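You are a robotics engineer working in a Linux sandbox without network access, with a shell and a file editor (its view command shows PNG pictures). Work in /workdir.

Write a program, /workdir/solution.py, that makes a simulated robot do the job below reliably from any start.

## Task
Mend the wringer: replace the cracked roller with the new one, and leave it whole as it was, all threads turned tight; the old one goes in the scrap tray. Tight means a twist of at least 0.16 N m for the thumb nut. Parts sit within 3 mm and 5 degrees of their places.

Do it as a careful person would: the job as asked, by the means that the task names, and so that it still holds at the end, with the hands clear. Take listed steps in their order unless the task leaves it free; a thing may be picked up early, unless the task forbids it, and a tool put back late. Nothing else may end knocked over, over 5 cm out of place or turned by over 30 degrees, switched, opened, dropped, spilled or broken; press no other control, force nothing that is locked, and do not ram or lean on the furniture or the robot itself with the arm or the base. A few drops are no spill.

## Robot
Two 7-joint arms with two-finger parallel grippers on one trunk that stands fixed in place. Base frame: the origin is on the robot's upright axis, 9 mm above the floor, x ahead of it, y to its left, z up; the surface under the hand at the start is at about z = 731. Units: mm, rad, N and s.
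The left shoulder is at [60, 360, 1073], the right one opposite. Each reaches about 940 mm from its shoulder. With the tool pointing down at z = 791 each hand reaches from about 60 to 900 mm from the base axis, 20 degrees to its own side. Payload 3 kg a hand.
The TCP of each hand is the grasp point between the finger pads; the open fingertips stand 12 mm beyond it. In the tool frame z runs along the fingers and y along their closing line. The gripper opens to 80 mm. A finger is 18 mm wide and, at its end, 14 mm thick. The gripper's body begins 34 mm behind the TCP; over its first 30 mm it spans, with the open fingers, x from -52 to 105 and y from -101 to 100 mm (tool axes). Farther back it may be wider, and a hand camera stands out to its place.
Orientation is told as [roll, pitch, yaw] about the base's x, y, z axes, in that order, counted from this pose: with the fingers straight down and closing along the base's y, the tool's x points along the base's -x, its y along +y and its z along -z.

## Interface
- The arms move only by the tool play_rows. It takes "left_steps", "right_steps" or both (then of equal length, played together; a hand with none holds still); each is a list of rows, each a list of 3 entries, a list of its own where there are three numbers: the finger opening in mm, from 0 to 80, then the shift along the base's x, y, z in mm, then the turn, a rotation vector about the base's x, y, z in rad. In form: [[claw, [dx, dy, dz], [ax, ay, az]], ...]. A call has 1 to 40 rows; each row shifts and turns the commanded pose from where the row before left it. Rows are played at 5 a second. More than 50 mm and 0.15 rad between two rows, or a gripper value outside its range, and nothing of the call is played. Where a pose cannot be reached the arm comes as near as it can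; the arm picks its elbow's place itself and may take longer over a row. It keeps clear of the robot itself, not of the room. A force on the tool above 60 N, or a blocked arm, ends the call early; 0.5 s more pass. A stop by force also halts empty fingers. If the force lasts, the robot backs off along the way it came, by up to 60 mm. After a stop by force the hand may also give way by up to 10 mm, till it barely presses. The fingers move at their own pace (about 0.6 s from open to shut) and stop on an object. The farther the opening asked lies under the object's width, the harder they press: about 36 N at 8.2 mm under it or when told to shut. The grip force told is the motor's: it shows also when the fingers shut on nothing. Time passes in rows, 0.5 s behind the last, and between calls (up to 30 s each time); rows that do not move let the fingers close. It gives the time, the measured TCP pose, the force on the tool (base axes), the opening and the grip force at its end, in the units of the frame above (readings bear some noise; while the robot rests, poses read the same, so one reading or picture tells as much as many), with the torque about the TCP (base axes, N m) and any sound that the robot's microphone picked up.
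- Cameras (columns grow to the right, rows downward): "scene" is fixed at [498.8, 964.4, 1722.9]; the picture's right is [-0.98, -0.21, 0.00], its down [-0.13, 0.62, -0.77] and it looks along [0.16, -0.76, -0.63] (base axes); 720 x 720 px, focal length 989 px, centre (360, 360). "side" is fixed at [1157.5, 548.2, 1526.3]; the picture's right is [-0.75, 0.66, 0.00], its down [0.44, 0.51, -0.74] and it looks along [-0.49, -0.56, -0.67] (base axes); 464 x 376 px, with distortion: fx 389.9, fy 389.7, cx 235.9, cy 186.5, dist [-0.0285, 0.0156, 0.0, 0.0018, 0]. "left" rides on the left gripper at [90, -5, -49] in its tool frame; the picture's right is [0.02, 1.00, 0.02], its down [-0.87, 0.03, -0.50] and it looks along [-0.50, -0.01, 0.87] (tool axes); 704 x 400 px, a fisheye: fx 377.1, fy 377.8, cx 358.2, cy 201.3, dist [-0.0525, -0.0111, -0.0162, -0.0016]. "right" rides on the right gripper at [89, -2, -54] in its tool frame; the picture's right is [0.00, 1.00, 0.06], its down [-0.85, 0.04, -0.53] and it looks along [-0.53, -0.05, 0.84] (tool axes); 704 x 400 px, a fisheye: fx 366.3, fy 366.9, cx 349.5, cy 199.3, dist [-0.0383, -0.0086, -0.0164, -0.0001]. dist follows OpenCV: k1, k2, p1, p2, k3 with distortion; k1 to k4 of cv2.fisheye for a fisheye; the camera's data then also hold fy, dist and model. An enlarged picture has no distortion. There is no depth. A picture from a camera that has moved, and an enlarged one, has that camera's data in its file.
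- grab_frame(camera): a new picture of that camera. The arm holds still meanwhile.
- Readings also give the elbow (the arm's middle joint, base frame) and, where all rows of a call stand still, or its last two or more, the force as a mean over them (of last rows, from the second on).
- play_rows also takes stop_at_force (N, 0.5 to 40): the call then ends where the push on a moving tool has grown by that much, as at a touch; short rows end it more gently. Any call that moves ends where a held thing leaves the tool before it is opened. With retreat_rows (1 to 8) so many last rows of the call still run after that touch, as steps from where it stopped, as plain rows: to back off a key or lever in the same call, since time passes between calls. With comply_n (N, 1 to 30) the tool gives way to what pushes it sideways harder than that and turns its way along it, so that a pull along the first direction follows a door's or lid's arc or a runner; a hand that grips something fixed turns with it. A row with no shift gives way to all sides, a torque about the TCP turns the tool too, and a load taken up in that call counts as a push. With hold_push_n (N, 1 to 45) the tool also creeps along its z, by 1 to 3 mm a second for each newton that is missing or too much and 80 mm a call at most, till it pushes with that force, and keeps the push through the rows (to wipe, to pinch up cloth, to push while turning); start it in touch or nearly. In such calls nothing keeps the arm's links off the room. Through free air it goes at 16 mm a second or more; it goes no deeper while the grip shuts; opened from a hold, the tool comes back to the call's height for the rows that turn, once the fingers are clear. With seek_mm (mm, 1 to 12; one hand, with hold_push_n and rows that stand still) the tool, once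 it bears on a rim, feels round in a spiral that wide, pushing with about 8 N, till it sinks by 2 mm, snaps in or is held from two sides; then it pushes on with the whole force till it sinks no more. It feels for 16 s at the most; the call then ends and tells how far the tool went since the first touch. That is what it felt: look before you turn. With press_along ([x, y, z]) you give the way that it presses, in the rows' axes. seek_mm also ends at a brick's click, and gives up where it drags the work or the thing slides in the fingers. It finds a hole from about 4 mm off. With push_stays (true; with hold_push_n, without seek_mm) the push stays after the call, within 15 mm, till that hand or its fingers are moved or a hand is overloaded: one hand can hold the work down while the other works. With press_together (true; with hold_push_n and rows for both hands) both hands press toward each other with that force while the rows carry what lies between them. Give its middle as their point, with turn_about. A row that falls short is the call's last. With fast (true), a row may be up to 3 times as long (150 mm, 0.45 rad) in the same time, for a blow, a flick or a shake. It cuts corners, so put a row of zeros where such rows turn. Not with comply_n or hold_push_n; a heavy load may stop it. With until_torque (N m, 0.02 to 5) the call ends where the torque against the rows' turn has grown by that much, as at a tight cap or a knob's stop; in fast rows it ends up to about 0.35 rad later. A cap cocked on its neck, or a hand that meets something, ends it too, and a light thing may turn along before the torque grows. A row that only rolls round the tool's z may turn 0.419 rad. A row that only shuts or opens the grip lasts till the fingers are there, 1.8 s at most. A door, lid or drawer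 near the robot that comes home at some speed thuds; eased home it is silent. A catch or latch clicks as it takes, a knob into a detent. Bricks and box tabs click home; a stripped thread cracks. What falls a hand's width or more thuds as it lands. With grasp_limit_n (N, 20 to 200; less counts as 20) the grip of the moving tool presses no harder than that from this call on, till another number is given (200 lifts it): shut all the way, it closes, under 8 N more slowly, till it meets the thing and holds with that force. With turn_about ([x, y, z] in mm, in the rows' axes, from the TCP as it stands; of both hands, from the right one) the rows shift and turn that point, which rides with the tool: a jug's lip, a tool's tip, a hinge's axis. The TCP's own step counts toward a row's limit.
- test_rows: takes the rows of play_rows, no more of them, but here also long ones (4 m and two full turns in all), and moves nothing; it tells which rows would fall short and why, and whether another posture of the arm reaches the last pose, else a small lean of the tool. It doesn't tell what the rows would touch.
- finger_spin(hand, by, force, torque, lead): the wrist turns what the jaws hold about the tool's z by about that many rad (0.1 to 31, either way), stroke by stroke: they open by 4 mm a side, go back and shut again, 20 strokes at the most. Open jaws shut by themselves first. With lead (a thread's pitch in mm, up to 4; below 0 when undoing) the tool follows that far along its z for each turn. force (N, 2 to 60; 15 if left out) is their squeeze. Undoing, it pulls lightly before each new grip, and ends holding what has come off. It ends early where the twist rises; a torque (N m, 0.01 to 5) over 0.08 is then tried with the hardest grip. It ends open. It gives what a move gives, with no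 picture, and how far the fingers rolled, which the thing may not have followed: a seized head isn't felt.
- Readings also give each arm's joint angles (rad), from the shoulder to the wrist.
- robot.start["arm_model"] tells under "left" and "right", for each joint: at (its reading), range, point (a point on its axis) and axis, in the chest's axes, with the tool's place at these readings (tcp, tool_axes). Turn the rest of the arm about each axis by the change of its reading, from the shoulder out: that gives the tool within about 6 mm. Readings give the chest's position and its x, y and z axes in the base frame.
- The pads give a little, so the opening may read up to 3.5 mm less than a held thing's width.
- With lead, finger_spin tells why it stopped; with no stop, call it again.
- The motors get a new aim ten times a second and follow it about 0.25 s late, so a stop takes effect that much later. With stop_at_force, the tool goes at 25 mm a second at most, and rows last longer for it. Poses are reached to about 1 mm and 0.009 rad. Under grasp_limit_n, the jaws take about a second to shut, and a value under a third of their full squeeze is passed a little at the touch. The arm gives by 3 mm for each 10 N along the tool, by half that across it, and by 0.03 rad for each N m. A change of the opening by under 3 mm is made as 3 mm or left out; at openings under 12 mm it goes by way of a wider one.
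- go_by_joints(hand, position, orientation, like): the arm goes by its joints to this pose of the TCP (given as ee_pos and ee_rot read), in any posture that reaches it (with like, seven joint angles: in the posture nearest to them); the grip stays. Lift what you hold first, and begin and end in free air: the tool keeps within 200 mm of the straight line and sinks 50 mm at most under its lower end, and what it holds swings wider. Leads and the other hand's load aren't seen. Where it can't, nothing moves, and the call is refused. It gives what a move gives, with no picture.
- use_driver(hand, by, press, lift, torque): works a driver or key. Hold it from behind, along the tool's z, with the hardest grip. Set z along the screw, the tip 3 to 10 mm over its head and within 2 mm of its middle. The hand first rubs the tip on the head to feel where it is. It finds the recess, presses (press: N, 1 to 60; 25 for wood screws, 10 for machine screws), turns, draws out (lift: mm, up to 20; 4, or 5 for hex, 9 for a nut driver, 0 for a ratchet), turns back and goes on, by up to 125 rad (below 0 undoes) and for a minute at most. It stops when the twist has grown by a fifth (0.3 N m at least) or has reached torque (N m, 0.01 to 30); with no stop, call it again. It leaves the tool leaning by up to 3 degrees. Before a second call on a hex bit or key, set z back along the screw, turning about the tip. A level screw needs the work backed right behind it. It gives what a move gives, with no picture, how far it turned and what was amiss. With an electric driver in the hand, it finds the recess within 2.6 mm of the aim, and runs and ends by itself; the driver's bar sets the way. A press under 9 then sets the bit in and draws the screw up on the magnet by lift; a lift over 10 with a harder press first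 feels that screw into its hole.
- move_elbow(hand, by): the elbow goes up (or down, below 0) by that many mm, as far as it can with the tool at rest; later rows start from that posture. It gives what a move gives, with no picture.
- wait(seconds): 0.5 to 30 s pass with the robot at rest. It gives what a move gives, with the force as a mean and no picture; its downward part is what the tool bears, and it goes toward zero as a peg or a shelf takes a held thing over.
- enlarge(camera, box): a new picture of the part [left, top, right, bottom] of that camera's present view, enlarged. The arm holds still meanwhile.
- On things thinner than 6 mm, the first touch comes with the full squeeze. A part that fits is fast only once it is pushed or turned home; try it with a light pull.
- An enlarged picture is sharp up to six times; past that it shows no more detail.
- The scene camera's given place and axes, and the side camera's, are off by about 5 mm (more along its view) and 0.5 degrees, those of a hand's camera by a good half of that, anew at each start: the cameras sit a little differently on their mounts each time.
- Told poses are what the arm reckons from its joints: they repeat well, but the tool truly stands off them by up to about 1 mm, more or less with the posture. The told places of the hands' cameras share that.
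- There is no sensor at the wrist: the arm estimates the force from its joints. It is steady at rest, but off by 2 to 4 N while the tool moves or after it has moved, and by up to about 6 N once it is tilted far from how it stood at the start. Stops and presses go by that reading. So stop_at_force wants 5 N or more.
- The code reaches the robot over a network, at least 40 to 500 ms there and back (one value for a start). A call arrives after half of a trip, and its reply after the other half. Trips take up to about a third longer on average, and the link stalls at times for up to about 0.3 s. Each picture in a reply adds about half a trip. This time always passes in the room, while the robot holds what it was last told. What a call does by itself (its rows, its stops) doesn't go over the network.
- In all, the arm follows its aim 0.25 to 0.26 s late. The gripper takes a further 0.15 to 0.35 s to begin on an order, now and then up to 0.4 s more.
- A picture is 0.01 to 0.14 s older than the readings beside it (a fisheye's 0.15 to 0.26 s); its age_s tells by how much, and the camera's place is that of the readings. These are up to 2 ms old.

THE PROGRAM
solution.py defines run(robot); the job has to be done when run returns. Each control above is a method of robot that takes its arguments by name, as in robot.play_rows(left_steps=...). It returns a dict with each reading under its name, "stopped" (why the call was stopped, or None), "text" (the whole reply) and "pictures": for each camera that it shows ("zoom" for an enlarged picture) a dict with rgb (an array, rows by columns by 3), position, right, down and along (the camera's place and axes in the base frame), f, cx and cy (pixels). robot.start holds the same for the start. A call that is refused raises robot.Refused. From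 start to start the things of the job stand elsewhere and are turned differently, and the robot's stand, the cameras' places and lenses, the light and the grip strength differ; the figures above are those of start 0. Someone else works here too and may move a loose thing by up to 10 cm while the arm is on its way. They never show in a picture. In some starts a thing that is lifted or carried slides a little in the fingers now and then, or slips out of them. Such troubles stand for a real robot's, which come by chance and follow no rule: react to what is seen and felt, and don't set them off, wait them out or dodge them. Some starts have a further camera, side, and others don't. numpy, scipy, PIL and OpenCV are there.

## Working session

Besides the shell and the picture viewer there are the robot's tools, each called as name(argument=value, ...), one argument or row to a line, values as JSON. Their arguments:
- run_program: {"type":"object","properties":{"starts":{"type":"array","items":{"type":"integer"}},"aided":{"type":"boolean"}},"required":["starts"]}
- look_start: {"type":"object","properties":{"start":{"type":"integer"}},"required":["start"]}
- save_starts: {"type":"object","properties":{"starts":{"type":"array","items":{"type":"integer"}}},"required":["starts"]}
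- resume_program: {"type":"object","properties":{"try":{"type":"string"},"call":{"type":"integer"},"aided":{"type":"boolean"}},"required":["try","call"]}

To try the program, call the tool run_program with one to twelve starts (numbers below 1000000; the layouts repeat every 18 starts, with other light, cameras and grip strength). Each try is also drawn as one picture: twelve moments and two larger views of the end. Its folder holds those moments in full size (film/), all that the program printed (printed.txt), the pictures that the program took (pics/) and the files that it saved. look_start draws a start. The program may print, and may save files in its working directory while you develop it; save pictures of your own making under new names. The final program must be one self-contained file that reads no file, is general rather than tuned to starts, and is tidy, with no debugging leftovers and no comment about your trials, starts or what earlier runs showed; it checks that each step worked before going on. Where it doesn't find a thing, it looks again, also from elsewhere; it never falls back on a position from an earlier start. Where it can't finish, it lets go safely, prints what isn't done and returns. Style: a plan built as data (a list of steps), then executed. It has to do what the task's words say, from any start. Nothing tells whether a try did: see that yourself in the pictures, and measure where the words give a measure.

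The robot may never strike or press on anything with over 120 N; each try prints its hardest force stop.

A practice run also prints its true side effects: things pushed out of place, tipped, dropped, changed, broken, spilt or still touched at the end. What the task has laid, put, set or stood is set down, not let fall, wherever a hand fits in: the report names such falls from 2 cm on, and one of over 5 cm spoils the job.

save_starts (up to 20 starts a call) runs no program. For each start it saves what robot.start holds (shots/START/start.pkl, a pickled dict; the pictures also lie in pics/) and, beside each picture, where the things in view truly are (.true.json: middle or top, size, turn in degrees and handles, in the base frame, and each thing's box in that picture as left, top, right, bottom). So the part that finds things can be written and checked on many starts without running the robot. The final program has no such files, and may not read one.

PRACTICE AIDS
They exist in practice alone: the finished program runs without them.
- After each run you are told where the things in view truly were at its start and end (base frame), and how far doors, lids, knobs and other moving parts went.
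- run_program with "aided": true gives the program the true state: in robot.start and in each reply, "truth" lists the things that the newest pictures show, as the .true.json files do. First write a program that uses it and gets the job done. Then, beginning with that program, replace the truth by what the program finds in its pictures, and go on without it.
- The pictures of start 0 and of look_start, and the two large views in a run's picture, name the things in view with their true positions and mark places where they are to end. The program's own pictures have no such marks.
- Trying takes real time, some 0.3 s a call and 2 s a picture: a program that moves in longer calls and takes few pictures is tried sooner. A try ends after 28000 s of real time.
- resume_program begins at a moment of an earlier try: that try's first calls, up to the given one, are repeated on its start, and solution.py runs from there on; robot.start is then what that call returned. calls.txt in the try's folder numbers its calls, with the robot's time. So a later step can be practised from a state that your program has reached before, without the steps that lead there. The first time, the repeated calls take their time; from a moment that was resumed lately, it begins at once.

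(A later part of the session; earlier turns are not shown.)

```bash
cd /workdir && cat src/f_job.py
```

```text
# ---------------------------------------------------------------- the job

SURE = 0.25         # the least sureness of a fit that is believed
CERTAIN = 0.36      # the sureness that ends a search
DETOUR = 3.0        # the cost of setting a part down to grip it anew
SWAY = 2.2          # the radius of the circles in which a part feels for its guides
TIGHT = 0.22        # N m: the twist that a nut has to stand, with a margin
GENTLE_GRIP, FULL_GRIP = 40, 200
ATTEMPTS = 6


class Job:
    def __init__(self, robot):
        self.robot = robot
        self.arms = [Arm(robot, name) for name in HANDS]
        self.wringer = self.vacant = None
        self.parts = {}
        self.troubled = False
        self.load = self.source = None      # the part in the hand, and where on the bench it lay
        self.seen = self.held = self.held_at_first = None       # its pose in the hand

    # ------------------------------------------------------------ getting about

    def safe_level(self):
        hang = self.load.foot + abs(self.held[2, 3]) if self.load else 0
        return self.wringer.top + 22 + max(hang, 20)

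    def use(self, arm):
        """Make this the working arm; the other one gets out of its way."""
        for other in self.arms:
            if other is not arm:
                self.send_home(other)
        self.arm = arm
        return arm

    def send_home(self, arm):
        if norm(place(arm.aim) - place(arm.home)) > 20:
            arm.move(*arm.route(arm.home, self.safe_level() + 40))

    def cramped(self, hand):
        """Whether the working hand would be within a finger's breadth of the wringer or the bench in this pose."""
        room = self.arm.clearances(hand, self.arm.opening, self.machine()).min()
        return min(room, lowest(hand, self.arm.opening) - self.wringer.bench) < 14

    def go(self, target):
        """Pass over the wringer and come down to the target; where room is short, slowly and by feel."""
        arm, clear = self.arm, target
        while self.cramped(clear):
            clear = raised(clear, 8)
        arm.move(*arm.route(clear, self.safe_level()))
        if clear is not target and arm.feel(target, force=10, pace=4):
            raise Trouble(f"the {arm.name} hand met something on its way down")

    def can_go(self, target):
        """Whether the arm gets there; only for a steeply leaning hand is that in doubt."""
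        return target[2, 2] > 0.92 or self.arm.reaches(*self.arm.route(target, self.safe_level()))

    def overlook(self, point, distance):
        """A view of the point from high up. A loaded hand stays right over it, and leans to see past its load."""
        if self.load:
            arm, over = self.arm, shift(*point) @ shift(z=0.7 * distance) @ turn(z=heading(self.arm.pose))
            self.go(arm.drawn_in(min((over @ turn(x=roll) for roll in (-0.72, 0.72)), key=arm.stretch)))
        else:
            arm = self.use(min(self.arms, key=lambda a: norm(point - a.shoulder) - 100 * (a is self.arm)))
            ahead, aside, down = apply(arm.mount, distance * UP)
            back = min(ahead, norm((point - arm.shoulder)[:2]) - NEAREST)
            arm.opening = 80
            self.go(arm.drawn_in(shift(*point) @ turn(z=arm.bearing(point)) @ shift(-back, -aside, -down)))
        view = arm.glance()
        if self.load:
            body = tube(self.load.foot + 1, -self.load.end, self.load.end)
            view.screens.append(apply(arm.pose @ self.held @ turn(y=np.pi / 2), body))
        return view

    def loose_parts(self, but):
        return [part for part in self.parts.values() if part is not but and part.pose is not None and not part.seated]

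    def machine(self):
        """Points of the wringer as it now stands."""
        return np.vstack([self.wringer.bulk] + [p.shape.bulk(p.seat) for p in self.parts.values() if p.seated])

    def obstacles(self, but):
        return np.vstack([self.machine()] + [part.shape.bulk(part.pose) for part in self.loose_parts(but)])

    def awkwardness(self, arm, hand, opening, obstacles):
        """The cost of having the hand in this pose: under 1 where it reaches and has room."""
        room = arm.clearances(hand, opening, obstacles)
        return (arm.effort(raised(hand, 30)) + abs(hand[2, 1]) + np.sum(room < 1) / 2 + min(np.sum(room < 8) / 100, 1)
                + max(0, self.wringer.bench + 1.5 - lowest(hand, opening)))

    def easiest(self, arm, part, pose, grasp, obstacles):
        """Among the poses that are the same to the part: the least awkwardness for this grasp, and that pose."""
        opening = part.girth(grasp) + 16
        return cheapest((self.awkwardness(arm, pose @ turned @ grasp, opening, obstacles), pose @ turned)
                        for turned in part.symmetries())

    # ------------------------------------------------------------ finding things

    def find_wringer(self, _, attempt):
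        if attempt:
            for arm in self.arms:
                arm.move(arm.home @ shift(z=120) @ turn(z=0.3 * (attempt - 2) * arm.side) @ turn(y=-0.2))
            views = [arm.glance() for arm in self.arms]
            views.append(View(self.robot.grab_frame(camera="scene")["pictures"]["scene"]))
        else:
            views = [View(picture) for picture in self.robot.start["pictures"].values()]
        score, pose = spot_wringer(views)
        if score < 0.3:
            raise Trouble("the wringer is not to be seen")
        self.adopt(Wringer(pose, ROUGH_SCALE))
        cast = self.arm.look(apply(pose, cloud([-350, 0, 0], [350, 200, 0], 50))).cast
        sights, touches = [], []
        for number, hand in enumerate(HANDS):
            nut = self.parts[f"{hand} nut"]
            nut.arm.cast = cast
            sights += [(number, self.arms.index(nut.arm), *sight) for sight in self.sight_nut(nut)]
            touches.append((number, self.touch_nut(nut)))
        wringer, errors = gauge(sights, touches, self.wringer)
        for number, (arm, error) in enumerate(zip(self.arms, errors)):
            arm.correction, arm.cast, arm.gauged = error, cast, any(sight[1] == number for sight in sights)
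        self.adopt(wringer)

    def adopt(self, wringer):
        self.wringer, self.parts = wringer, wringer.parts()
        for part in self.parts.values():
            if part.seated:
                self.assign(part)
        spare = self.parts["new roller"]
        spare.pose, spare.seated, spare.handled = None, False, True

    def assign(self, part, *elsewhere):
        """Choose the arm and grasp for the part's seat, and other poses if given. If it can, each arm takes one nut."""
        options = []
        for arm, (cost, grasp) in itertools.product(self.arms, part.grasps(part.seat)):
            cost += sum(self.easiest(arm, part, pose, grasp, self.wringer.bulk)[0] for pose in (part.seat, *elsewhere))
            options.append((cost - 1.5 * (part.name == f"{arm.name} nut"), arm, grasp))
        _, part.arm, part.grasp = cheapest(options)

    def sight_nut(self, nut):
        """Look at the nut from afar, then from four near places: the camera's told pose and the nut in its axes."""
        arm = self.use(nut.arm)
        arm.opening = 70
        low, high = self.sweep(nut)
        middle = (low + high) / 2
        sights = []
        for yaw, stand, span in ((middle, [45, 0, 95], 32), (middle, [5, 0, 60], 14), (low, [0, 0, 32], 16),
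                                 (high, [0, 0, 30], 20), (middle, [0, 0, 28], 16)):
            facing = turn(z=yaw) @ shift(*-place(nut.grasp)) @ nut.grasp
            self.go(arm.drawn_in(shift(*place(nut.pose)) @ facing @ shift(*stand)))
            view = arm.look(nut.shape.bulk(nut.pose, 0.7 * span))
            pose, sure = fit(view, nut.shape, nut.pose, freedoms([X, Y, UP]), [span, span, min(span, 20)])
            if sure < (SURE if sights else SURE / 2):
                raise Trouble(f"the {nut.name} is not to be seen")
            nut.pose = pose
            sights.append((view.told, place(inv(view.pose) @ pose)))
        nut.pose = shift(*np.mean([apply(*sight) for sight in sights[1:]], 0))
        return sights[1:]

    def touch_nut(self, nut):
        """The height of the nut's top, felt with the fingertips astride the stud."""
        arm = nut.arm
        facing = turn(z=np.mean(self.sweep(nut))) @ shift(*-place(nut.grasp)) @ nut.grasp
        tip = np.array([-9 * np.sign(nut.grasp[2, 0]), 0, -FINGERTIP])
        touching = shift(*place(nut.pose)) @ shift(z=NUT_TOP) @ facing @ shift(*-tip)
        arm.move(raised(touching, 26))
        arm.jaws(15)
        if not arm.feel(raised(touching, -26), force=6, pace=1.5):
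            raise Trouble(f"the {nut.name} is not to be felt")
        top = apply(arm.pose, tip)[2]
        arm.move(raised(arm.aim, 30))
        return top

    def survey_bench(self, _, attempt):
        """Map the bare bench, and find the tray and the new roller."""
        maps = []
        for x, name in ((-330, "tray"), (330, "new roller")):
            view = self.overlook(apply(self.wringer.pose, [x, 60, 0]), 420 + 20 * attempt)
            maps.append(np.nan_to_num(view.from_above(is_bench, self.wringer.bench)))
            self.find(self.parts[name], view)
        self.vacant = np.max(maps, 0) > 0.5

    def find(self, part, *views):
        """Look for the part in the given views, then where it was last, then all over the bench."""
        points = [] if part.pose is None else [place(at_height(part.pose, self.wringer.bench))]
        points += list(apply(self.wringer.pose, [[0, 110, 0], [-330, 40, 0], [-560, 40, 0], [-250, -150, 0],
                                                 [250, -150, 0], [330, 40, 0], [560, 40, 0]]))
        views = itertools.chain(views, (self.overlook(point, 370) for point in points))
        best = SURE
        for sure, pose in itertools.chain.from_iterable(self.spot(part, view) for view in views):
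            if sure > best:
                best, part.pose, part.seated, part.astray = sure, pose, False, False
            if sure > CERTAIN:
                return
        if best == SURE:
            raise Missing(f"the {part.name} is not to be found")

    def spot(self, part, view):
        """Enlarge the places in the view that look like the part. Yields the best fit at each, and how sure it is."""
        wringer, (level, length, width) = self.wringer, part.patch()
        allowed = wringer.surroundings & (norm(FLOOR_PLAN + wringer.bench * UP - place(view.pose)) < 600)
        for other in self.loose_parts(part):
            if "tray" not in (other.name, part.name):
                allowed &= norm((FLOOR_PLAN - place(other.pose))[..., :2]) > 25
        layer = part.shape.tint, wringer.bench + level, length, width
        for score, rough in likely_places([view], [layer], 3, allowed):
            if score > 0.2:
                guesses = [part.resting(place(rough), turn(z=heading(rough)) @ turned, wringer.ground(place(rough)))
                           for turned in part.lookalikes()]
                close = view if self.load else self.arm.look(part.shape.bulk(guesses[0], 18))
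                sure, pose = surest(self.fit_lying(close, part, guess, 16)[::-1] for guess in guesses)
                yield sure * allowed[cells(place(pose))], pose

    def fit_lying(self, view, part, pose, span):
        """Fit a part that lies on the bench; a roller may lie higher and aslant, as on its cradle."""
        if part.round:
            return fit(view, part.shape, pose, LEVEL[:2], [span, span])
        ways = freedoms([X, Y], [UP], place(pose) - apply(pose, part.shape.middle))
        pose, sure = fit(view, part.shape, pose, ways, [span, span, min(0.8, span / part.shape.high[0])])
        if isinstance(part, Roller):
            ways = freedoms([X, Y, UP], [UP, np.cross(UP, pose[:3, 0])])
            pose, sure = fit(view, part.shape, pose, ways, [8, 8, 10, 0.03, 0.08])
            pose = from_angles([*place(pose), 0, -np.arcsin(pose[2, 0]), heading(pose)])
        return pose, sure

    def inspect(self, part, arm, hand):
        """Look at a loose part from just over the hand's pose on it, or as near to that as there is room."""
        self.use(arm).opening = 70
        stand = (shift(*place(hand)) @ turn(z=heading(hand)) @ shift(min(0, 55 - part.end), 0, 50)
                 @ turn(y=np.clip(-np.arcsin(hand[2, 0]), -0.35, 0.1)))
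        away = self.wringer.pose[:3, 1] * np.sign(apply(inv(self.wringer.pose), place(hand))[1])
        while self.cramped(arm.drawn_in(stand)):
            stand = shift(*(6 * away + 3 * UP)) @ stand
        self.go(arm.drawn_in(stand))
        pose, sure = self.fit_lying(arm.look(part.shape.bulk(part.pose, 12)), part, part.pose, 10)
        part.astray = sure < (SURE if norm(place(pose) - place(part.pose)) > 4 else SURE / 2)
        if not part.astray:
            part.pose = pose

    # ------------------------------------------------------------ picking up and setting down

    def close_on(self, part, pose, grasp):
        """Come down on the part from above and grip it."""
        arm, target = self.arm, pose @ grasp
        arm.opening = part.girth(grasp) + 16
        over = raised(target, apply(pose, part.shape.corners)[:, 2].max() + 16 - lowest(target, arm.opening))
        if any(map(self.cramped, arm.path([over], 15))):
            self.go(over)
        else:
            arm.move(over)
        if arm.feel(target, force=9, pace=4):
            if arm.pose[2, 3] > target[2, 3] + 5.5:
                raise Trouble(f"the fingers met something over the {part.name}")
            arm.play([raised(arm.aim, 0.5)])
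        arm.jaws(0, grasp_limit_n=FULL_GRIP)
        if not -4.5 < arm.width - part.girth(grasp) < 2.5:
            raise Trouble(f"the fingers did not close on the {part.name}")
        self.take(part, pose)

    def take(self, part, pose):
        """Note how the freshly gripped part sits in the fingers."""
        self.arm.load_width = self.arm.width
        self.load, self.source = part, None
        self.held = self.seen = centred(inv(self.arm.pose) @ pose, part.shape.middle)
        part.seated, part.astray, part.handled = False, False, True
        self.held_at_first = self.check_grip(fresh=True)

    def check_grip(self, fresh=False):
        """See how the load sits in the fingers: they centre it, but it can slide and swing between them."""
        arm, part = self.arm, self.load
        arm.pause()
        arm.check_load()
        expected = arm.pose @ self.seen
        view = arm.look(part.shape.bulk(expected, 4))
        if isinstance(part, Block):
            view.screens += self.wringer.posts
        x, y, z = (expected if part.end else arm.pose)[:3, :3].T
        if not fresh:
            ways = freedoms([x, y, z], [y], place(expected) - place(arm.pose))
            spans = [3 if part.end else 9, 1, 10, 0.25]
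        elif part.end:
            ways, spans = freedoms([y, z], [z]), [2, 4, 0.012]
        else:
            ways, spans = freedoms([x, y, z]), [5, 2, 5]
< truncated lines 285-340 >
...se
        return CELL * cv2.distanceTransform(bare.astype(np.uint8), cv2.DIST_L2, 5)

    def free_place(self):
        """The nearest bare place on the bench where the load can rest, and hands have room to leave and fetch it."""
        arm, part, plan, bench = self.arm, self.load, self.wringer.plan, self.wringer.bench
        known = self.obstacles(part)
        room = self.room(known)
        clutter = FLOOR_PLAN[::2, ::2][(~self.vacant & (np.abs(plan[..., :2]) < [800, 220]).all(-1))[::2, ::2]]
        obstacles = np.vstack([known, clutter + (bench + 10) * UP])
        allowed = (room > 48) & (np.abs(plan[..., 0]) < 560) & (plan[..., 1] < 175)
        for other in self.loose_parts(part):
            if other.name in ("tray", "new roller"):
                allowed &= norm((FLOOR_PLAN - place(other.pose))[..., :2]) > 125
        allowed[::2] = allowed[:, ::2] = False
        points = FLOOR_PLAN[allowed]
        costs = norm((points - place(part.seat))[:, :2]) - 2 * np.minimum(room[allowed], 70)
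        rest = max(part.rests, key=lambda r: min(lowest(part.resting(UP, r, 0) @ inv(self.held), 50), -2))
        spins = np.arange(-4, 4) * np.pi / (16 if part.end else 4)
        spine = np.linspace(-1, 1, 13)[:, None] * X * part.shape.high[0]
        for index in np.argsort((costs[:, None] + 40 * np.abs(spins)).ravel()):
            point, spin = points[index // len(spins)], spins[index % len(spins)]
            yaw = spin + (arm.bearing(point) if part.round else heading(arm.pose)) - heading(rest @ inv(self.held))
            pose = part.resting(point, turn(z=yaw) @ rest, bench)
            hand = pose @ inv(self.held)
            if (room[cells(apply(pose, spine))].min() > 34 and arm.strain(hand) == 0
                    and part.arm.stretch(shift(*place(hand))) < REACH - 20
                    and arm.clearances(hand, 50, obstacles).min() > 2
                    and arm.clearances(hand, 50, known).min() > 10
                    and any(cost < 1 and self.easiest(part.arm, part, pose, grasp, known)[0] < 0.8
                            for cost, grasp in part.grasps(pose)) and self.can_go(hand)):
                return pose
        raise Trouble(f"there is no room on the bench for the {part.name}")

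    def set_down(self, pose, start=10):
        """Stand the load in this pose. Gives how much higher than that it came to bear."""
        self.go(raised(pose @ inv(self.held), start + 25))
        if not self.arm.lower(self.arm.hover(pose @ inv(self.check_grip()), start)):
            raise Trouble(f"nothing bears the {self.load.name}")
        return (self.arm.pose @ self.held)[2, 3] - pose[2, 3]

    def put_down(self, pose):
        """Leave the load on the bench, unless that place turns out to be taken."""
        part = self.load
        if self.set_down(pose) > 7:
            self.vacant[norm((FLOOR_PLAN - place(pose))[..., :2]) < 40] = False
            self.source = None
            raise Trouble(f"something is under the {part.name}")
        self.let_go()
        part.pose = shift(*(place(part.pose) - place(pose))[:2]) @ pose
        part.failures = []

    def put_back(self):
        self.load.astray = True
        self.put_down(self.free_place() if self.source is None else self.source)

    # ------------------------------------------------------------ the nuts

    def sweep(self, nut):
        """The yaws between which the hand turns the nut; a leaning hand reaches only part of the way round."""
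        if nut.grasp[2, 0] > 0.01:
            return nut.arm.bearing(place(nut.tight)) + np.array([-1.05, 1.05])
        return nut.arm.middle_yaw(place(nut.tight)) + np.array([-2.095, 2.095])

    def on_nut(self, nut, yaw, turns):
        """The hand's pose on the nut when that is so many turns from tight."""
        return nut.undone(turns) @ turn(z=yaw) @ nut.grasp

    def swing(self, nut, start, end):
        """Swing the hand round the nut from one yaw to another; shut fingers take it along."""
        count = int(abs(end - start) / (0.31 if nut.grasp[2, 0] > 0.01 else 0.42)) + 1
        after = nut.turns + (end - start) / (2 * np.pi) * (nut.arm.opening == 0)
        poses = [self.on_nut(nut, *values) for values in np.linspace([start, nut.turns], [end, after], count + 1)]
        nut.arm.play([nut.arm.aim] + poses[1:], fast=True)
        nut.turns = max(after, 0)

    def stroke(self, nut, start, end):
        """Grip the nut and turn it. Fingers that still hold it open and swing back first."""
        arm = nut.arm
        if abs(wrap(heading(arm.aim) - start)) > 0.3:
            arm.opening = nut.width + 11
            self.swing(nut, arm.angles(arm.aim)[5], start)
            if not arm.in_step():
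                arm.move(self.on_nut(nut, start, nut.turns))
        arm.opening = 0
        self.swing(nut, start, end)
        if abs(arm.width - nut.width) > 4:
            nut.seated = False
            raise Trouble(f"the {nut.name} is not between the fingers")

    def reach_nut(self, nut, yaw, squeeze):
        arm = self.use(nut.arm)
        arm.opening = nut.width + 14
        self.go(raised(self.on_nut(nut, yaw, nut.turns), 25))
        arm.jaws(arm.opening, grasp_limit_n=squeeze)
        if arm.feel(self.on_nut(nut, yaw, nut.turns), force=9):
            raise Trouble(f"the fingers met something beside the {nut.name}")

    def unscrew(self, nut):
        """Turn the nut till it follows a light pull."""
        arm = nut.arm
        low, high = self.sweep(nut)
        self.reach_nut(nut, low, FULL_GRIP)
        while nut.turns < 2 * THREAD_TURNS:
            self.stroke(nut, low, high)
            if nut.turns > THREAD_TURNS - 3:
                before, aim = arm.pose, arm.aim
                arm.play([at_height(aim, before[2, 3] + 4)] * 2)
                if arm.pose[2, 3] > before[2, 3] + 2:
                    nut.turns = nut.thread = nut.thread or min(nut.turns, THREAD_TURNS)
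                    nut.seat = nut.undone(nut.thread - 0.3)
                    return self.take(nut, arm.pose @ inv(nut.grasp))
                arm.play([aim])
        nut.turns = 0
        raise Trouble(f"the {nut.name} does not come off")

    def run_down(self, nut, attempt):
        """Start the nut on its stud and turn it till it is nearly home."""
        arm = nut.arm
        low, high = self.sweep(nut)
        self.install(nut, attempt)
        nut.turns = nut.thread - 0.3
        self.reach_nut(nut, high, GENTLE_GRIP)
        while nut.turns > 0.3:
            self.stroke(nut, high, low)
        arm.jaws(nut.width + 14)
        arm.move(raised(arm.aim, 30))

    def tighten(self, nut, attempt):
        """Turn the nut till the pads ride over its corners, and measure the twist that this takes."""
        arm = nut.arm
        low, high = self.sweep(nut)
        if not nut.seated:
            self.run_down(nut, attempt)
        self.reach_nut(nut, high, GENTLE_GRIP if attempt < 2 else FULL_GRIP)
        for _ in range(round(4 * 2 * np.pi / (high - low))):
            self.stroke(nut, high, low + 0.55)
            readings = []
            for yaw in np.linspace(low + 0.55, low, 9)[1:]:
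                arm.play([self.on_nut(nut, yaw, 0)])
                readings.append((arm.twist, arm.width))
            arm.jaws(nut.width + 11)
            twists, widths = np.transpose(readings)
            if twists.max() - arm.twist > TIGHT and np.ptp(widths) > 0.35:
                return self.check_home(nut)
        raise Trouble(f"the {nut.name} does not get tight")

    def check_home(self, nut):
        """See that the nut sits as low as it did at first, as it does only if all parts under it are home."""
        arm = nut.arm
        arm.opening = 70
        arm.move(raised(arm.aim, 22), pace=8)
        pose, sure = fit(arm.look(nut.shape.bulk(nut.tight, 8)), nut.shape, nut.tight, freedoms([X, Y, UP]), [4, 4, 10])
        if sure < SURE or pose[2, 3] > nut.tight[2, 3] + 2.5:
            raise Trouble(f"the {nut.name} is not home")

    # ------------------------------------------------------------ the steps

    def take_out(self, part, goal):
        """Get the part into a hand, from its seat or from the bench. If it is not in one place, try the other next."""
        if self.load is part:
            return
        if not part.seated:
            try:
                return self.fetch(part, goal)
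            except Missing:
                part.seated = True
                raise
        part.seated = not part.handled
        if isinstance(part, Nut):
            self.unscrew(part)
        else:
            self.grip_in_seat(part)
        self.lift(part.entry + 16)

    def grip_in_seat(self, part):
        """Grip the part in its seat; one that has fallen back may have stuck at the mouth of its guides."""
        arm = self.use(part.arm)
        arm.opening = 70
        _, pose = self.easiest(arm, part, part.seat, part.grasp, self.wringer.bulk)
        self.go(raised(pose @ part.grasp, 50 + part.handled * part.entry))
        if part.handled:
            stuck = raised(pose, 0.75 * part.entry)
            ways = freedoms([UP], [part.seat[:3, 1]])
            stuck, sure = fit(arm.look(part.shape.bulk(stuck, 8)), part.shape, stuck, ways, [part.entry / 4 + 4, 0.16])
            pose = stuck if sure > 1.5 * SURE else pose
        self.close_on(part, pose, part.grasp)

    def remove(self, part, _):
        self.take_out(part, part.seat)
        self.put_down(self.free_place())

    def scrap(self, part, _):
        tray = self.parts["tray"]
        floor = shift(z=TRAY_WALL * tray.scale + part.foot)
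        self.assign(part, tray.pose @ floor)
        self.take_out(part, tray.pose @ floor)
        self.find(tray)
        _, pose = cheapest((cost + norm(aside) / 100, pose) for aside in box([-10, 0, 10], [-18, 0, 18], [0])
                           for cost, pose in [self.easiest(self.arm, part, tray.pose @ shift(*aside) @ floor,
                                                           inv(self.held), self.wringer.bulk)])
        if self.arm.strain(pose @ inv(self.held)) > 2:
            self.put_down(self.free_place())
            raise Trouble("the tray is out of reach")
        if self.set_down(pose, TRAY_HEIGHT + 8) > 8:
            raise Trouble("the roller did not come down on the tray's floor")
        self.let_go()
        self.find(tray)
        if (np.abs(place(inv(tray.pose) @ part.pose))[:2] > [45, 35]).any():
            raise Trouble("the roller is not in the tray")

    def install(self, part, attempt):
        """Fetch the part and lower it into its seat; where it is blocked, try a little to either side."""
        self.take_out(part, part.seat)
        arm = self.arm
        _, seat = self.easiest(arm, part, part.seat, inv(self.held), self.wringer.bulk)
        self.go(raised(seat @ inv(self.held), part.entry + 22))
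        aside = SWAY * self.wringer.pose[:3, attempt % 2]
        for offset in (0 * aside, aside, -aside):
            slide = gap(self.held_at_first, self.check_grip())
            if norm(slide[:3]) > 7 or norm(slide[3:]) > 0.12:
                break
            self.slide_in(shift(*offset) @ seat @ inv(self.held), part.entry)
            miss = gap(seat, arm.pose @ self.check_grip())
            if -6 < miss[2] < 2.8 and norm(miss[3:]) < (0.06 if part.end else 0.12):
                self.let_go()
                part.seated = True
                return
            arm.move(at_height(arm.aim, (seat @ inv(self.held))[2, 3] + part.entry + 18), pace=12)
        self.put_back()
        raise Trouble(f"the {part.name} does not go into its seat as it was held")

    def slide_in(self, target, entry):
        """Circle while sinking through the mouth of the guides, then go down till the load bears."""
        arm = self.arm
        target = arm.hover(target, entry + 7)
        circles = np.tile(ring(SWAY, 0, 8), (3, 1)) + np.linspace(entry + 2, entry - 3.5, 24)[:, None] * UP
        arm.play([raised(target, entry + 4)] + [shift(*point) @ target for point in circles], stop_at_force=16)
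        for _ in range(2):
            arm.lower(target)
            if not 1.2 < arm.pose[2, 3] - target[2, 3] < entry / 2:
                break

    def recover(self):
        """After trouble: free the hand. What fell over its seat may be back in it."""
        arm, part = self.arm, self.load
        if not arm.load_width:
            if part:
                pose, self.load = arm.pose @ self.held, None
                part.seated, part.astray = norm(gap(part.seat, pose)[:2]) < 8, True
                part.pose = part.resting(place(pose), turn(z=heading(pose)), self.wringer.bench)
            arm.jaws(min(80, arm.width + 14))
        arm.feel(arm.drawn_in(raised(arm.aim, 40)), force=20)
        if self.load and self.source is not None:
            self.put_back()

    def stand_clear(self, _, attempt):
        """Leave whatever is still held on the bench, if need be where there is most room, and draw both hands back."""
        if self.load and attempt < 2:
            self.put_back()
        elif self.load:
            near = norm((FLOOR_PLAN - self.arm.shoulder)[..., :2]) < REACH + 20 * (4 - attempt)
            point = FLOOR_PLAN[near][self.room(self.obstacles(self.load))[near].argmax()]
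            pose = self.arm.pose @ self.held
            self.set_down(self.load.resting(point, shift(*-place(pose)) @ pose, self.wringer.bench), 60)
            self.let_go()
        if self.wringer:
            self.send_home(self.use(self.arm))


PLAN = [
    (Job.find_wringer, None),
    (Job.survey_bench, None),
    (Job.remove, "left nut"),
    (Job.remove, "right nut"),
    (Job.remove, "bar"),
    (Job.remove, "right block"),
    (Job.remove, "left block"),
    (Job.scrap, "old roller"),
    (Job.install, "new roller"),
    (Job.install, "left block"),
    (Job.install, "right block"),
    (Job.install, "bar"),
    (Job.run_down, "right nut"),
    (Job.run_down, "left nut"),
    (Job.tighten, "left nut"),
    (Job.tighten, "right nut"),
    (Job.stand_clear, None),
]


def title(step):
    action, name = step
    return f"{action.__name__.replace('_', ' ')} {name or ''}".strip()


def carry_out(job, step):
    """Try the step till it has worked. Tells whether it has."""
    action, name = step
    for attempt in range(ATTEMPTS):
        try:
            if job.troubled:
                job.troubled = False
                job.recover()
            action(job, job.parts.get(name), attempt)
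            return True
        except (Trouble, job.robot.Refused, ValueError, cv2.error) as trouble:
            job.troubled = True
            print(f"{title(step)}: {trouble}")
    return False


def run(robot):
    job = Job(robot)
    for number, step in enumerate(PLAN):
        if not carry_out(job, step):
            carry_out(job, PLAN[-1])
            print("Not done:", ", ".join(map(title, PLAN[number:-1] or PLAN[-1:])))
            return
    print("The wringer is mended.")
```

```bash
cd /workdir && sed -n 280,345p src/f_job.py; cat src/c_parts.py; cat src/z_dev.py; cat stress.py
```

```text
            spans = [3 if part.end else 9, 1, 10, 0.25]
        elif part.end:
            ways, spans = freedoms([y, z], [z]), [2, 4, 0.012]
        else:
            ways, spans = freedoms([x, y, z]), [5, 2, 5]
        pose, sure = fit(view, part.shape, expected, ways, spans)
        moved = gap(expected, pose)
        slid = moved[2] < 4 and (norm(moved[:3]) > 1.2 or norm(moved[3:]) > (0.02 if part.end else 0.05))
        if sure > SURE and (fresh or slid):
            self.seen = inv(arm.pose) @ pose
        self.held = centred(self.seen, part.shape.middle)
        return self.held

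    def lift(self, by):
        if self.arm.feel(raised(self.arm.aim, by), force=20):
            raise Trouble(f"the {self.load.name} is caught")

    def let_go(self):
        arm, part = self.arm, self.load
        part.pose, self.load = arm.pose @ self.held, None
        arm.jaws(arm.width + 15)
        arm.move(raised(arm.aim, 45), pace=25)

    def choose_grasp(self, part, goal):
        """The best arm and grasp for a loose part, and whether they bring it to the goal without a new grip."""
        obstacles, options = self.obstacles(part), []
        for arm, (cost, grasp) in itertools.product(self.arms, part.grasps(part.pose)):
            placing = self.easiest(arm, part, goal, grasp, self.wringer.bulk)[0] if part.pose[2, 2] > 0.5 else DETOUR
            cost += (self.easiest(arm, part, part.pose, grasp, obstacles)[0] + min(2 * placing, DETOUR + 1)
                     + 0.2 * (arm is not part.arm) + sum(a is arm and np.allclose(g, grasp) for a, g in part.failures))
            options.append((cost, arm, grasp, 2 * placing < DETOUR + 1))
        return cheapest(options)[1:]

    def fetch(self, part, goal):
        """Pick a loose part up so that it can go to the goal; if need be, first stand it up or pass it on."""
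        for _ in range(8):
            if part.astray:
                self.find(part)
            arm, grasp, direct = self.choose_grasp(part, goal)
            _, pose = self.easiest(arm, part, part.pose, grasp, self.obstacles(part))
            turned = inv(part.pose) @ pose
            self.inspect(part, arm, pose @ grasp)
            if part.astray:
                continue
            part.failures.append((arm, grasp))
            if not self.can_go(part.pose @ turned @ grasp):
                continue
            self.close_on(part, part.pose @ turned, grasp)
            part.failures.pop()
            self.source = arm.pose @ self.held
            self.lift(20)
            if direct:
                return
            self.put_down(self.free_place())
            part.astray = pose[2, 2] < 0.5
        raise Trouble(f"the {part.name} cannot be picked up")

    def room(self, obstacles):
        """At each cell of the floor plan: how far the bench is bare around it."""
        bare = self.vacant & (self.wringer.plan[..., 1] > -70)
        bare[cells(obstacles)] = False
        return CELL * cv2.distanceTransform(bare.astype(np.uint8), cv2.DIST_L2, 5)

    def free_place(self):
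        """The nearest bare place on the bench where the load can rest, and hands have room to leave and fetch it."""
        arm, part, plan, bench = self.arm, self.load, self.wringer.plan, self.wringer.bench
# ---------------------------------------------------------------- the wringer's design
# Sizes at scale 1. The wringer's axes: x along the rollers, y toward the robot, z up from the bench.

STUD_X, STUD_TOP, POST_TOP = 152.0, 200.0, 150.0
BLOCK_X = 120.0
ROLLER_Z, BLOCK_Z, BAR_Z, NUT_Z = 115.5, 161.5, 177.0, 193.5
NUT_TOP = 4.5
THREAD_PITCH, THREAD_TURNS = 1.25, 7.3
BASE_LENGTH, BASE_WIDTH, BASE_HEIGHT = 364.0, 108.0, 9.0
TRAY_LENGTH, TRAY_WIDTH, TRAY_HEIGHT, TRAY_WALL = 310.0, 100.0, 30.0, 4.0
ROUGH_SCALE, ROUGH_BENCH = 0.96, 738.0


def is_brass(tones):
    return np.maximum(ramp(tones[..., 2], 0.2, 0.7), 0.5 * ramp(tones[..., 0], 0.3, 0.6))


def is_dark_wood(tones):
    return ramp(tones[..., 1], 0.3, 0.65)


def is_light_wood(tones):
    return ramp(tones[..., 1] + tones[..., 2], 0.15, 0.45) * ramp(tones[..., 1] - tones[..., 2], 1.0, 0.7)


def is_white(tones):
    return ramp(tones[..., 0], 0.0, 0.3) * ramp(norm(tones[..., 1:]), 0.5, 0.25)


def is_red(tones):
    return ramp(tones[..., 1], 0.45, 0.8) * ramp(tones[..., 1] - tones[..., 2], 0.2, 0.5)


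def is_green(tones):
    return ramp(tones[..., 1], -0.15, -0.35) * ramp(tones[..., 0], 0.0, -0.3)


def is_bench(tones):
    tones = cv2.medianBlur(tones, 5)
    return ramp(norm(tones[..., 1:]), 0.2, 0.1) * ramp(np.abs(tones[..., 0] + 0.1), 0.5, 0.4)


def nut_shape():
    """Its origin is the middle of the knurled head; a boss hangs below."""
    marks = [(ring(14.2, 4.5), UP), (ring(4.25, 4.5), UP), (ring(14.2, -4.5), -UP), (ring(4.25, -8.5), -UP)]
    return Shape([drum(15.05, -4.5, 4.5, 0.8), drum(8, -8.5, -4.5, 0.3)], marks, is_brass)


def block_shape():
    """Its origin is the middle of the head; two cheeks and the web between them hang below."""
    cheeks = [slab(5, 28, -36, -8, 1.0, 0.6) + 11.5 * s * X for s in (-1, 1)]
    joints = [(box([13.8 * s], [-12, 12], [-8.3, -7.5]), s * X) for s in (-1, 1)]
    grooves = [(box([-9, 9], [14 * s], [-36, -8]), s * Y) for s in (-1, 1)]
    solids = [slab(28, 28, -8, 8, 2.0, 1.2), *cheeks, box([-8, 8], [-5.7, 5.7], [-40, -8])]
    return Shape(solids, joints + grooves, is_light_wood)


def bar_shape():
    holes = [(ring(5.0, 7.5 * s) + x * X, s * UP) for x in (-STUD_X, STUD_X) for s in (-1, 1)]
    return Shape([slab(340, 32, -7.5, 7.5, 8, 1.2)], holes, is_dark_wood)


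def roller_shape(tint):
    drums = drum(19.9, -100, 100, 1.0), drum(9, -110.5, 110.5, 0.6), drum(6, -133, 133, 0.6)
    ends = [(apply(turn(y=np.pi / 2), ring(19.5, 99.7 * s)), s * X) for s in (-1, 1)]
    return Shape([apply(turn(y=np.pi / 2), d) for d in drums], ends, tint)


def tray_shape():
    return Shape([slab(TRAY_LENGTH, TRAY_WIDTH, 0, TRAY_HEIGHT, 8, 1.0)], [], is_red, tolerance=2.4)


def spot_wringer(views):
    """How well a green base under a wooden bar shows in the views, and its rough pose."""
    sizes = ROUGH_SCALE * np.array([[BASE_HEIGHT, BASE_LENGTH, BASE_WIDTH], [BAR_Z, 340, 40]]) + ROUGH_BENCH * X
    (score, pose), = likely_places(views, [(is_green, *sizes[0]), (is_dark_wood, *sizes[1])])
    faces_away = pose[:3, 1] @ place(pose) > 0
    return score, raised(pose, ROUGH_BENCH) @ turn(z=np.pi * faces_away)




# ================= development only
import pickle as _pk, time as _tm, sys as _sys, traceback as _tb
np.set_printoptions(precision=2, suppress=True, linewidth=200)
_log = open("dev.txt", "w"); _n = [0]; _S = {}
def _L(*a):
    _print(*a, file=_log, flush=True)
_print = print
def print(*a):
    _L("PRINT", *a)
    if not str(a[0]).isupper(): _print(" ".join(map(str, a))[:90])
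_fit = fit
def fit(view, shape, pose, ways, spans):
    t = _tm.process_time(); p, q = _fit(view, shape, pose, ways, spans); _n[0] += 1
    name = next((k for k, v in _S["job"].parts.items() if v.shape is shape), "?"); who = _sys._getframe(1).f_code.co_name
    g = gap(np.eye(4), inv(pose) @ p); tr = ""
    key = {"nut": "thumb nut", "block": "bearing block", "bar": "pressure bar", "old roller": "cracked roller", "new roller": "new roller"}.get(name.replace("left ", "").replace("right ", ""))
    c = apply(p, (shape.low + shape.high) / 2); T = [t_ for t_ in _S.get("truth") or [] if t_["name"] == key]
    if T:
        b = min(T, key=lambda t_: norm(np.array(t_["centre"]) - c)); tr = f"err {c - b['centre']} tilt {b.get('tilt')} yaw {b.get('yaw')}/{np.degrees(heading(p)):.0f}"
    _L(f"FIT {_n[0]} {who} {name} q={q:.2f} d={g[:3]} {np.degrees(g[3:])} at {place(p)} {tr} {_tm.process_time() - t:.1f}s")
    lens = dict(view.lens); lens["rgb"] = cv2.imencode(".jpg", lens["rgb"], [cv2.IMWRITE_JPEG_QUALITY, 96])[1]
    _pk.dump(dict(lens=lens, corr=inv(view.told) @ view.pose, screens=view.screens, cast=view.cast, name=name, who=who, scale=_S["job"].wringer.scale, pose=pose, ways=ways, spans=spans, p=p, q=q, truth=T, hand=_S["job"].arm.pose), open(f"fit{_n[0]:03d}.pkl", "wb"))
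    return p, q
class _R:
    def __init__(s, r): s.r = r; s.start = r.start; s.Refused = r.Refused; s.n = 0
    def __getattr__(s, name):
        def call(**k):
            r = getattr(s.r, name)(**k); s.n += 1
            if name in ("enlarge", "grab_frame"): _S["truth"] = r.get("truth")
            if "time" in r: _S["t"] = r["time"]
            if name == "play_rows":
                h = "left" if "left_steps" in k else "right"
                extra = [l for l in r["text"].split("\n") if not l.startswith(("left_", "right_", "chest", "time", "right joints", "left joints"))]
                _L(f" c{s.n} t{r['time']} {h[0]} {len(k[h + '_steps'])} {_sys._getframe(2).f_code.co_name}", r[h + "_ee_pos"], r[h + "_ee_rot"], "F", r[h + "_contact_force"], "Tz", r[h + "_torque"][2], "w", r[h + "_grip_width"], r[h + "_finger_force"], *[e[:170] for e in extra])
            return r
        return call
def _wrap(name, after):
    f = getattr(Job, name)
    def g(self, *a, **k):
        r = f(self, *a, **k); _L(name.upper(), *after(self, r, *a)); return r
    setattr(Job, name, g)
_wrap("slide_in", lambda s, r, t, e: (s.load.name, gap(t, s.arm.pose).round(3)))
_wrap("choose_grasp", lambda s, r, p, g: (p.name, r[0].name, gap(np.eye(4), r[1]), r[2]))
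_wrap("free_place", lambda s, r: (s.load.name, gap(np.eye(4), r)))
_wrap("set_down", lambda s, r, *a: (s.load.name, "%.1f" % r))
_Job_init = Job.__init__
def _init(self, robot): _S["job"] = self; _Job_init(self, robot)
Job.__init__ = _init
def _state(job):
    arms = [{k: getattr(a, k) for k in ("aim", "opening", "correction", "gauged", "cast", "mount")} | {"lens": {**a.lens, "rgb": a.lens["rgb"].shape}} for a in job.arms]
    parts = {n: {k: (v.name if k == "arm" and v else v) for k, v in vars(p).items() if k not in ("shape", "failures")} for n, p in job.parts.items()}
    return dict(W=job.wringer.pose, k=job.wringer.scale, vacant=job.vacant, arms=arms, parts=parts, arm=job.arm.name, call=job.robot.n)
def _restore(robot, blob):
    import base64, zlib
    s = _pk.loads(zlib.decompress(base64.b64decode(blob)))
    robot.start = dict(robot.wait(seconds=0.5)); robot.start["pictures"] = {h: {**a["lens"], "rgb": np.zeros(a["lens"]["rgb"], np.uint8)} for h, a in zip(HANDS, s["arms"])}
    job = Job(robot); job.wringer = Wringer(s["W"], s["k"]); job.parts = job.wringer.parts(); job.vacant = s["vacant"]; job.arm = job.arms[HANDS.index(s["arm"])]
    for a, d in zip(job.arms, s["arms"]): vars(a).update({k: v for k, v in d.items() if k != "lens"})
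    for n, d in s["parts"].items():
        vars(job.parts[n]).update(d); job.parts[n].arm = d["arm"] and job.arms[HANDS.index(d["arm"])]
    return job
def _go_on(job, first):
    for step in PLAN[list(map(title, PLAN)).index(first):]:
        if not carry_out(job, step): return carry_out(job, PLAN[-1])
_carry = carry_out
def carry_out(job, step):
    if job.wringer: _pk.dump(_state(job), open(f"state_{title(step).replace(' ', '_')}.pkl", "wb"))
    _L("STEP", title(step), "call", job.robot.n, "t", _S.get("t")); ok = _carry(job, step)
    if step[0] is Job.find_wringer and ok:
        _L("W", place(job.wringer.pose), np.degrees(heading(job.wringer.pose)), "k %.4f" % job.wringer.scale, *[gap(np.eye(4), a.correction) * [1, 1, 1, 57, 57, 57] for a in job.arms])
        for p in job.parts.values():
            if p.arm: _L("  ", p.name, p.arm.name, p.arm.angles(p.seat @ p.grasp), "%.0f" % p.arm.stretch(p.seat @ p.grasp))
    if step[0] is Job.survey_bench and ok: cv2.imwrite("vacant.png", job.vacant.astype(np.uint8) * 255)
    return ok and title(step) != _STOP
_run = run
def run(robot):
    try: _run(_R(robot))
    except Exception: _L(_tb.format_exc()); _print(_tb.format_exc()[-600:])
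    _L("END", _S.get("t"))
_rng = np.random.default_rng(); _D = {"left": None, "n": {}}
_take = Job.take
def _take2(self, part, pose):
    _take(self, part, pose); kind = part.name.split()[-1]
    p = {"nut": .6, "block": .4, "bar": .4, "roller": .12}[kind] * (_D["n"].get(part.name, 0) < 2)
    _D["left"] = int(_rng.integers(4, 26)) if _rng.random() < p else None
Job.take = _take2
_play = Arm.play
def _play2(self, poses, **o):
    if self.load_width and _D["left"] is not None:
        if _D["left"] < len(poses):
            n = _D["left"]; _D["left"] = None; name = _S["job"].load.name; _D["n"][name] = _D["n"].get(name, 0) + 1
            batch = [self.aim] + (list(poses) + [poses[-1]] * 3)[:n + 3]; rows = self.rows(batch)
            for r in rows[n:]: r[0] = self.load_width + 6
            self.note(self.robot.play_rows(**{f"{self.name}_steps": rows})); self.aim = batch[-1]
            _L("DROP", name, place(inv(_S["job"].wringer.pose) @ self.pose))
            return _play(self, [self.aim] * 3)
        _D["left"] -= len(poses)
    return _play(self, poses, **o)
Arm.play = _play2
_find = Job.find
def _find2(self, part, *v):
    try: _find(self, part, *v)
    finally:
        if part.name != "tray" and part.pose is not None:
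            key = {"nut": "thumb nut", "block": "bearing block", "bar": "pressure bar", "old roller": "cracked roller", "new roller": "new roller"}[part.name.replace("left ", "").replace("right ", "")]
            _L("FOUND", part.name, not part.astray, apply(inv(self.wringer.pose) @ part.pose, part.shape.middle).round(), "up %.1f" % part.pose[2, 2], "truth", *[(apply(inv(self.wringer.pose), t["centre"]).round().tolist(), t.get("tilt")) for t in _S.get("truth") or [] if t["name"] == key])
Job.find = _find2
```

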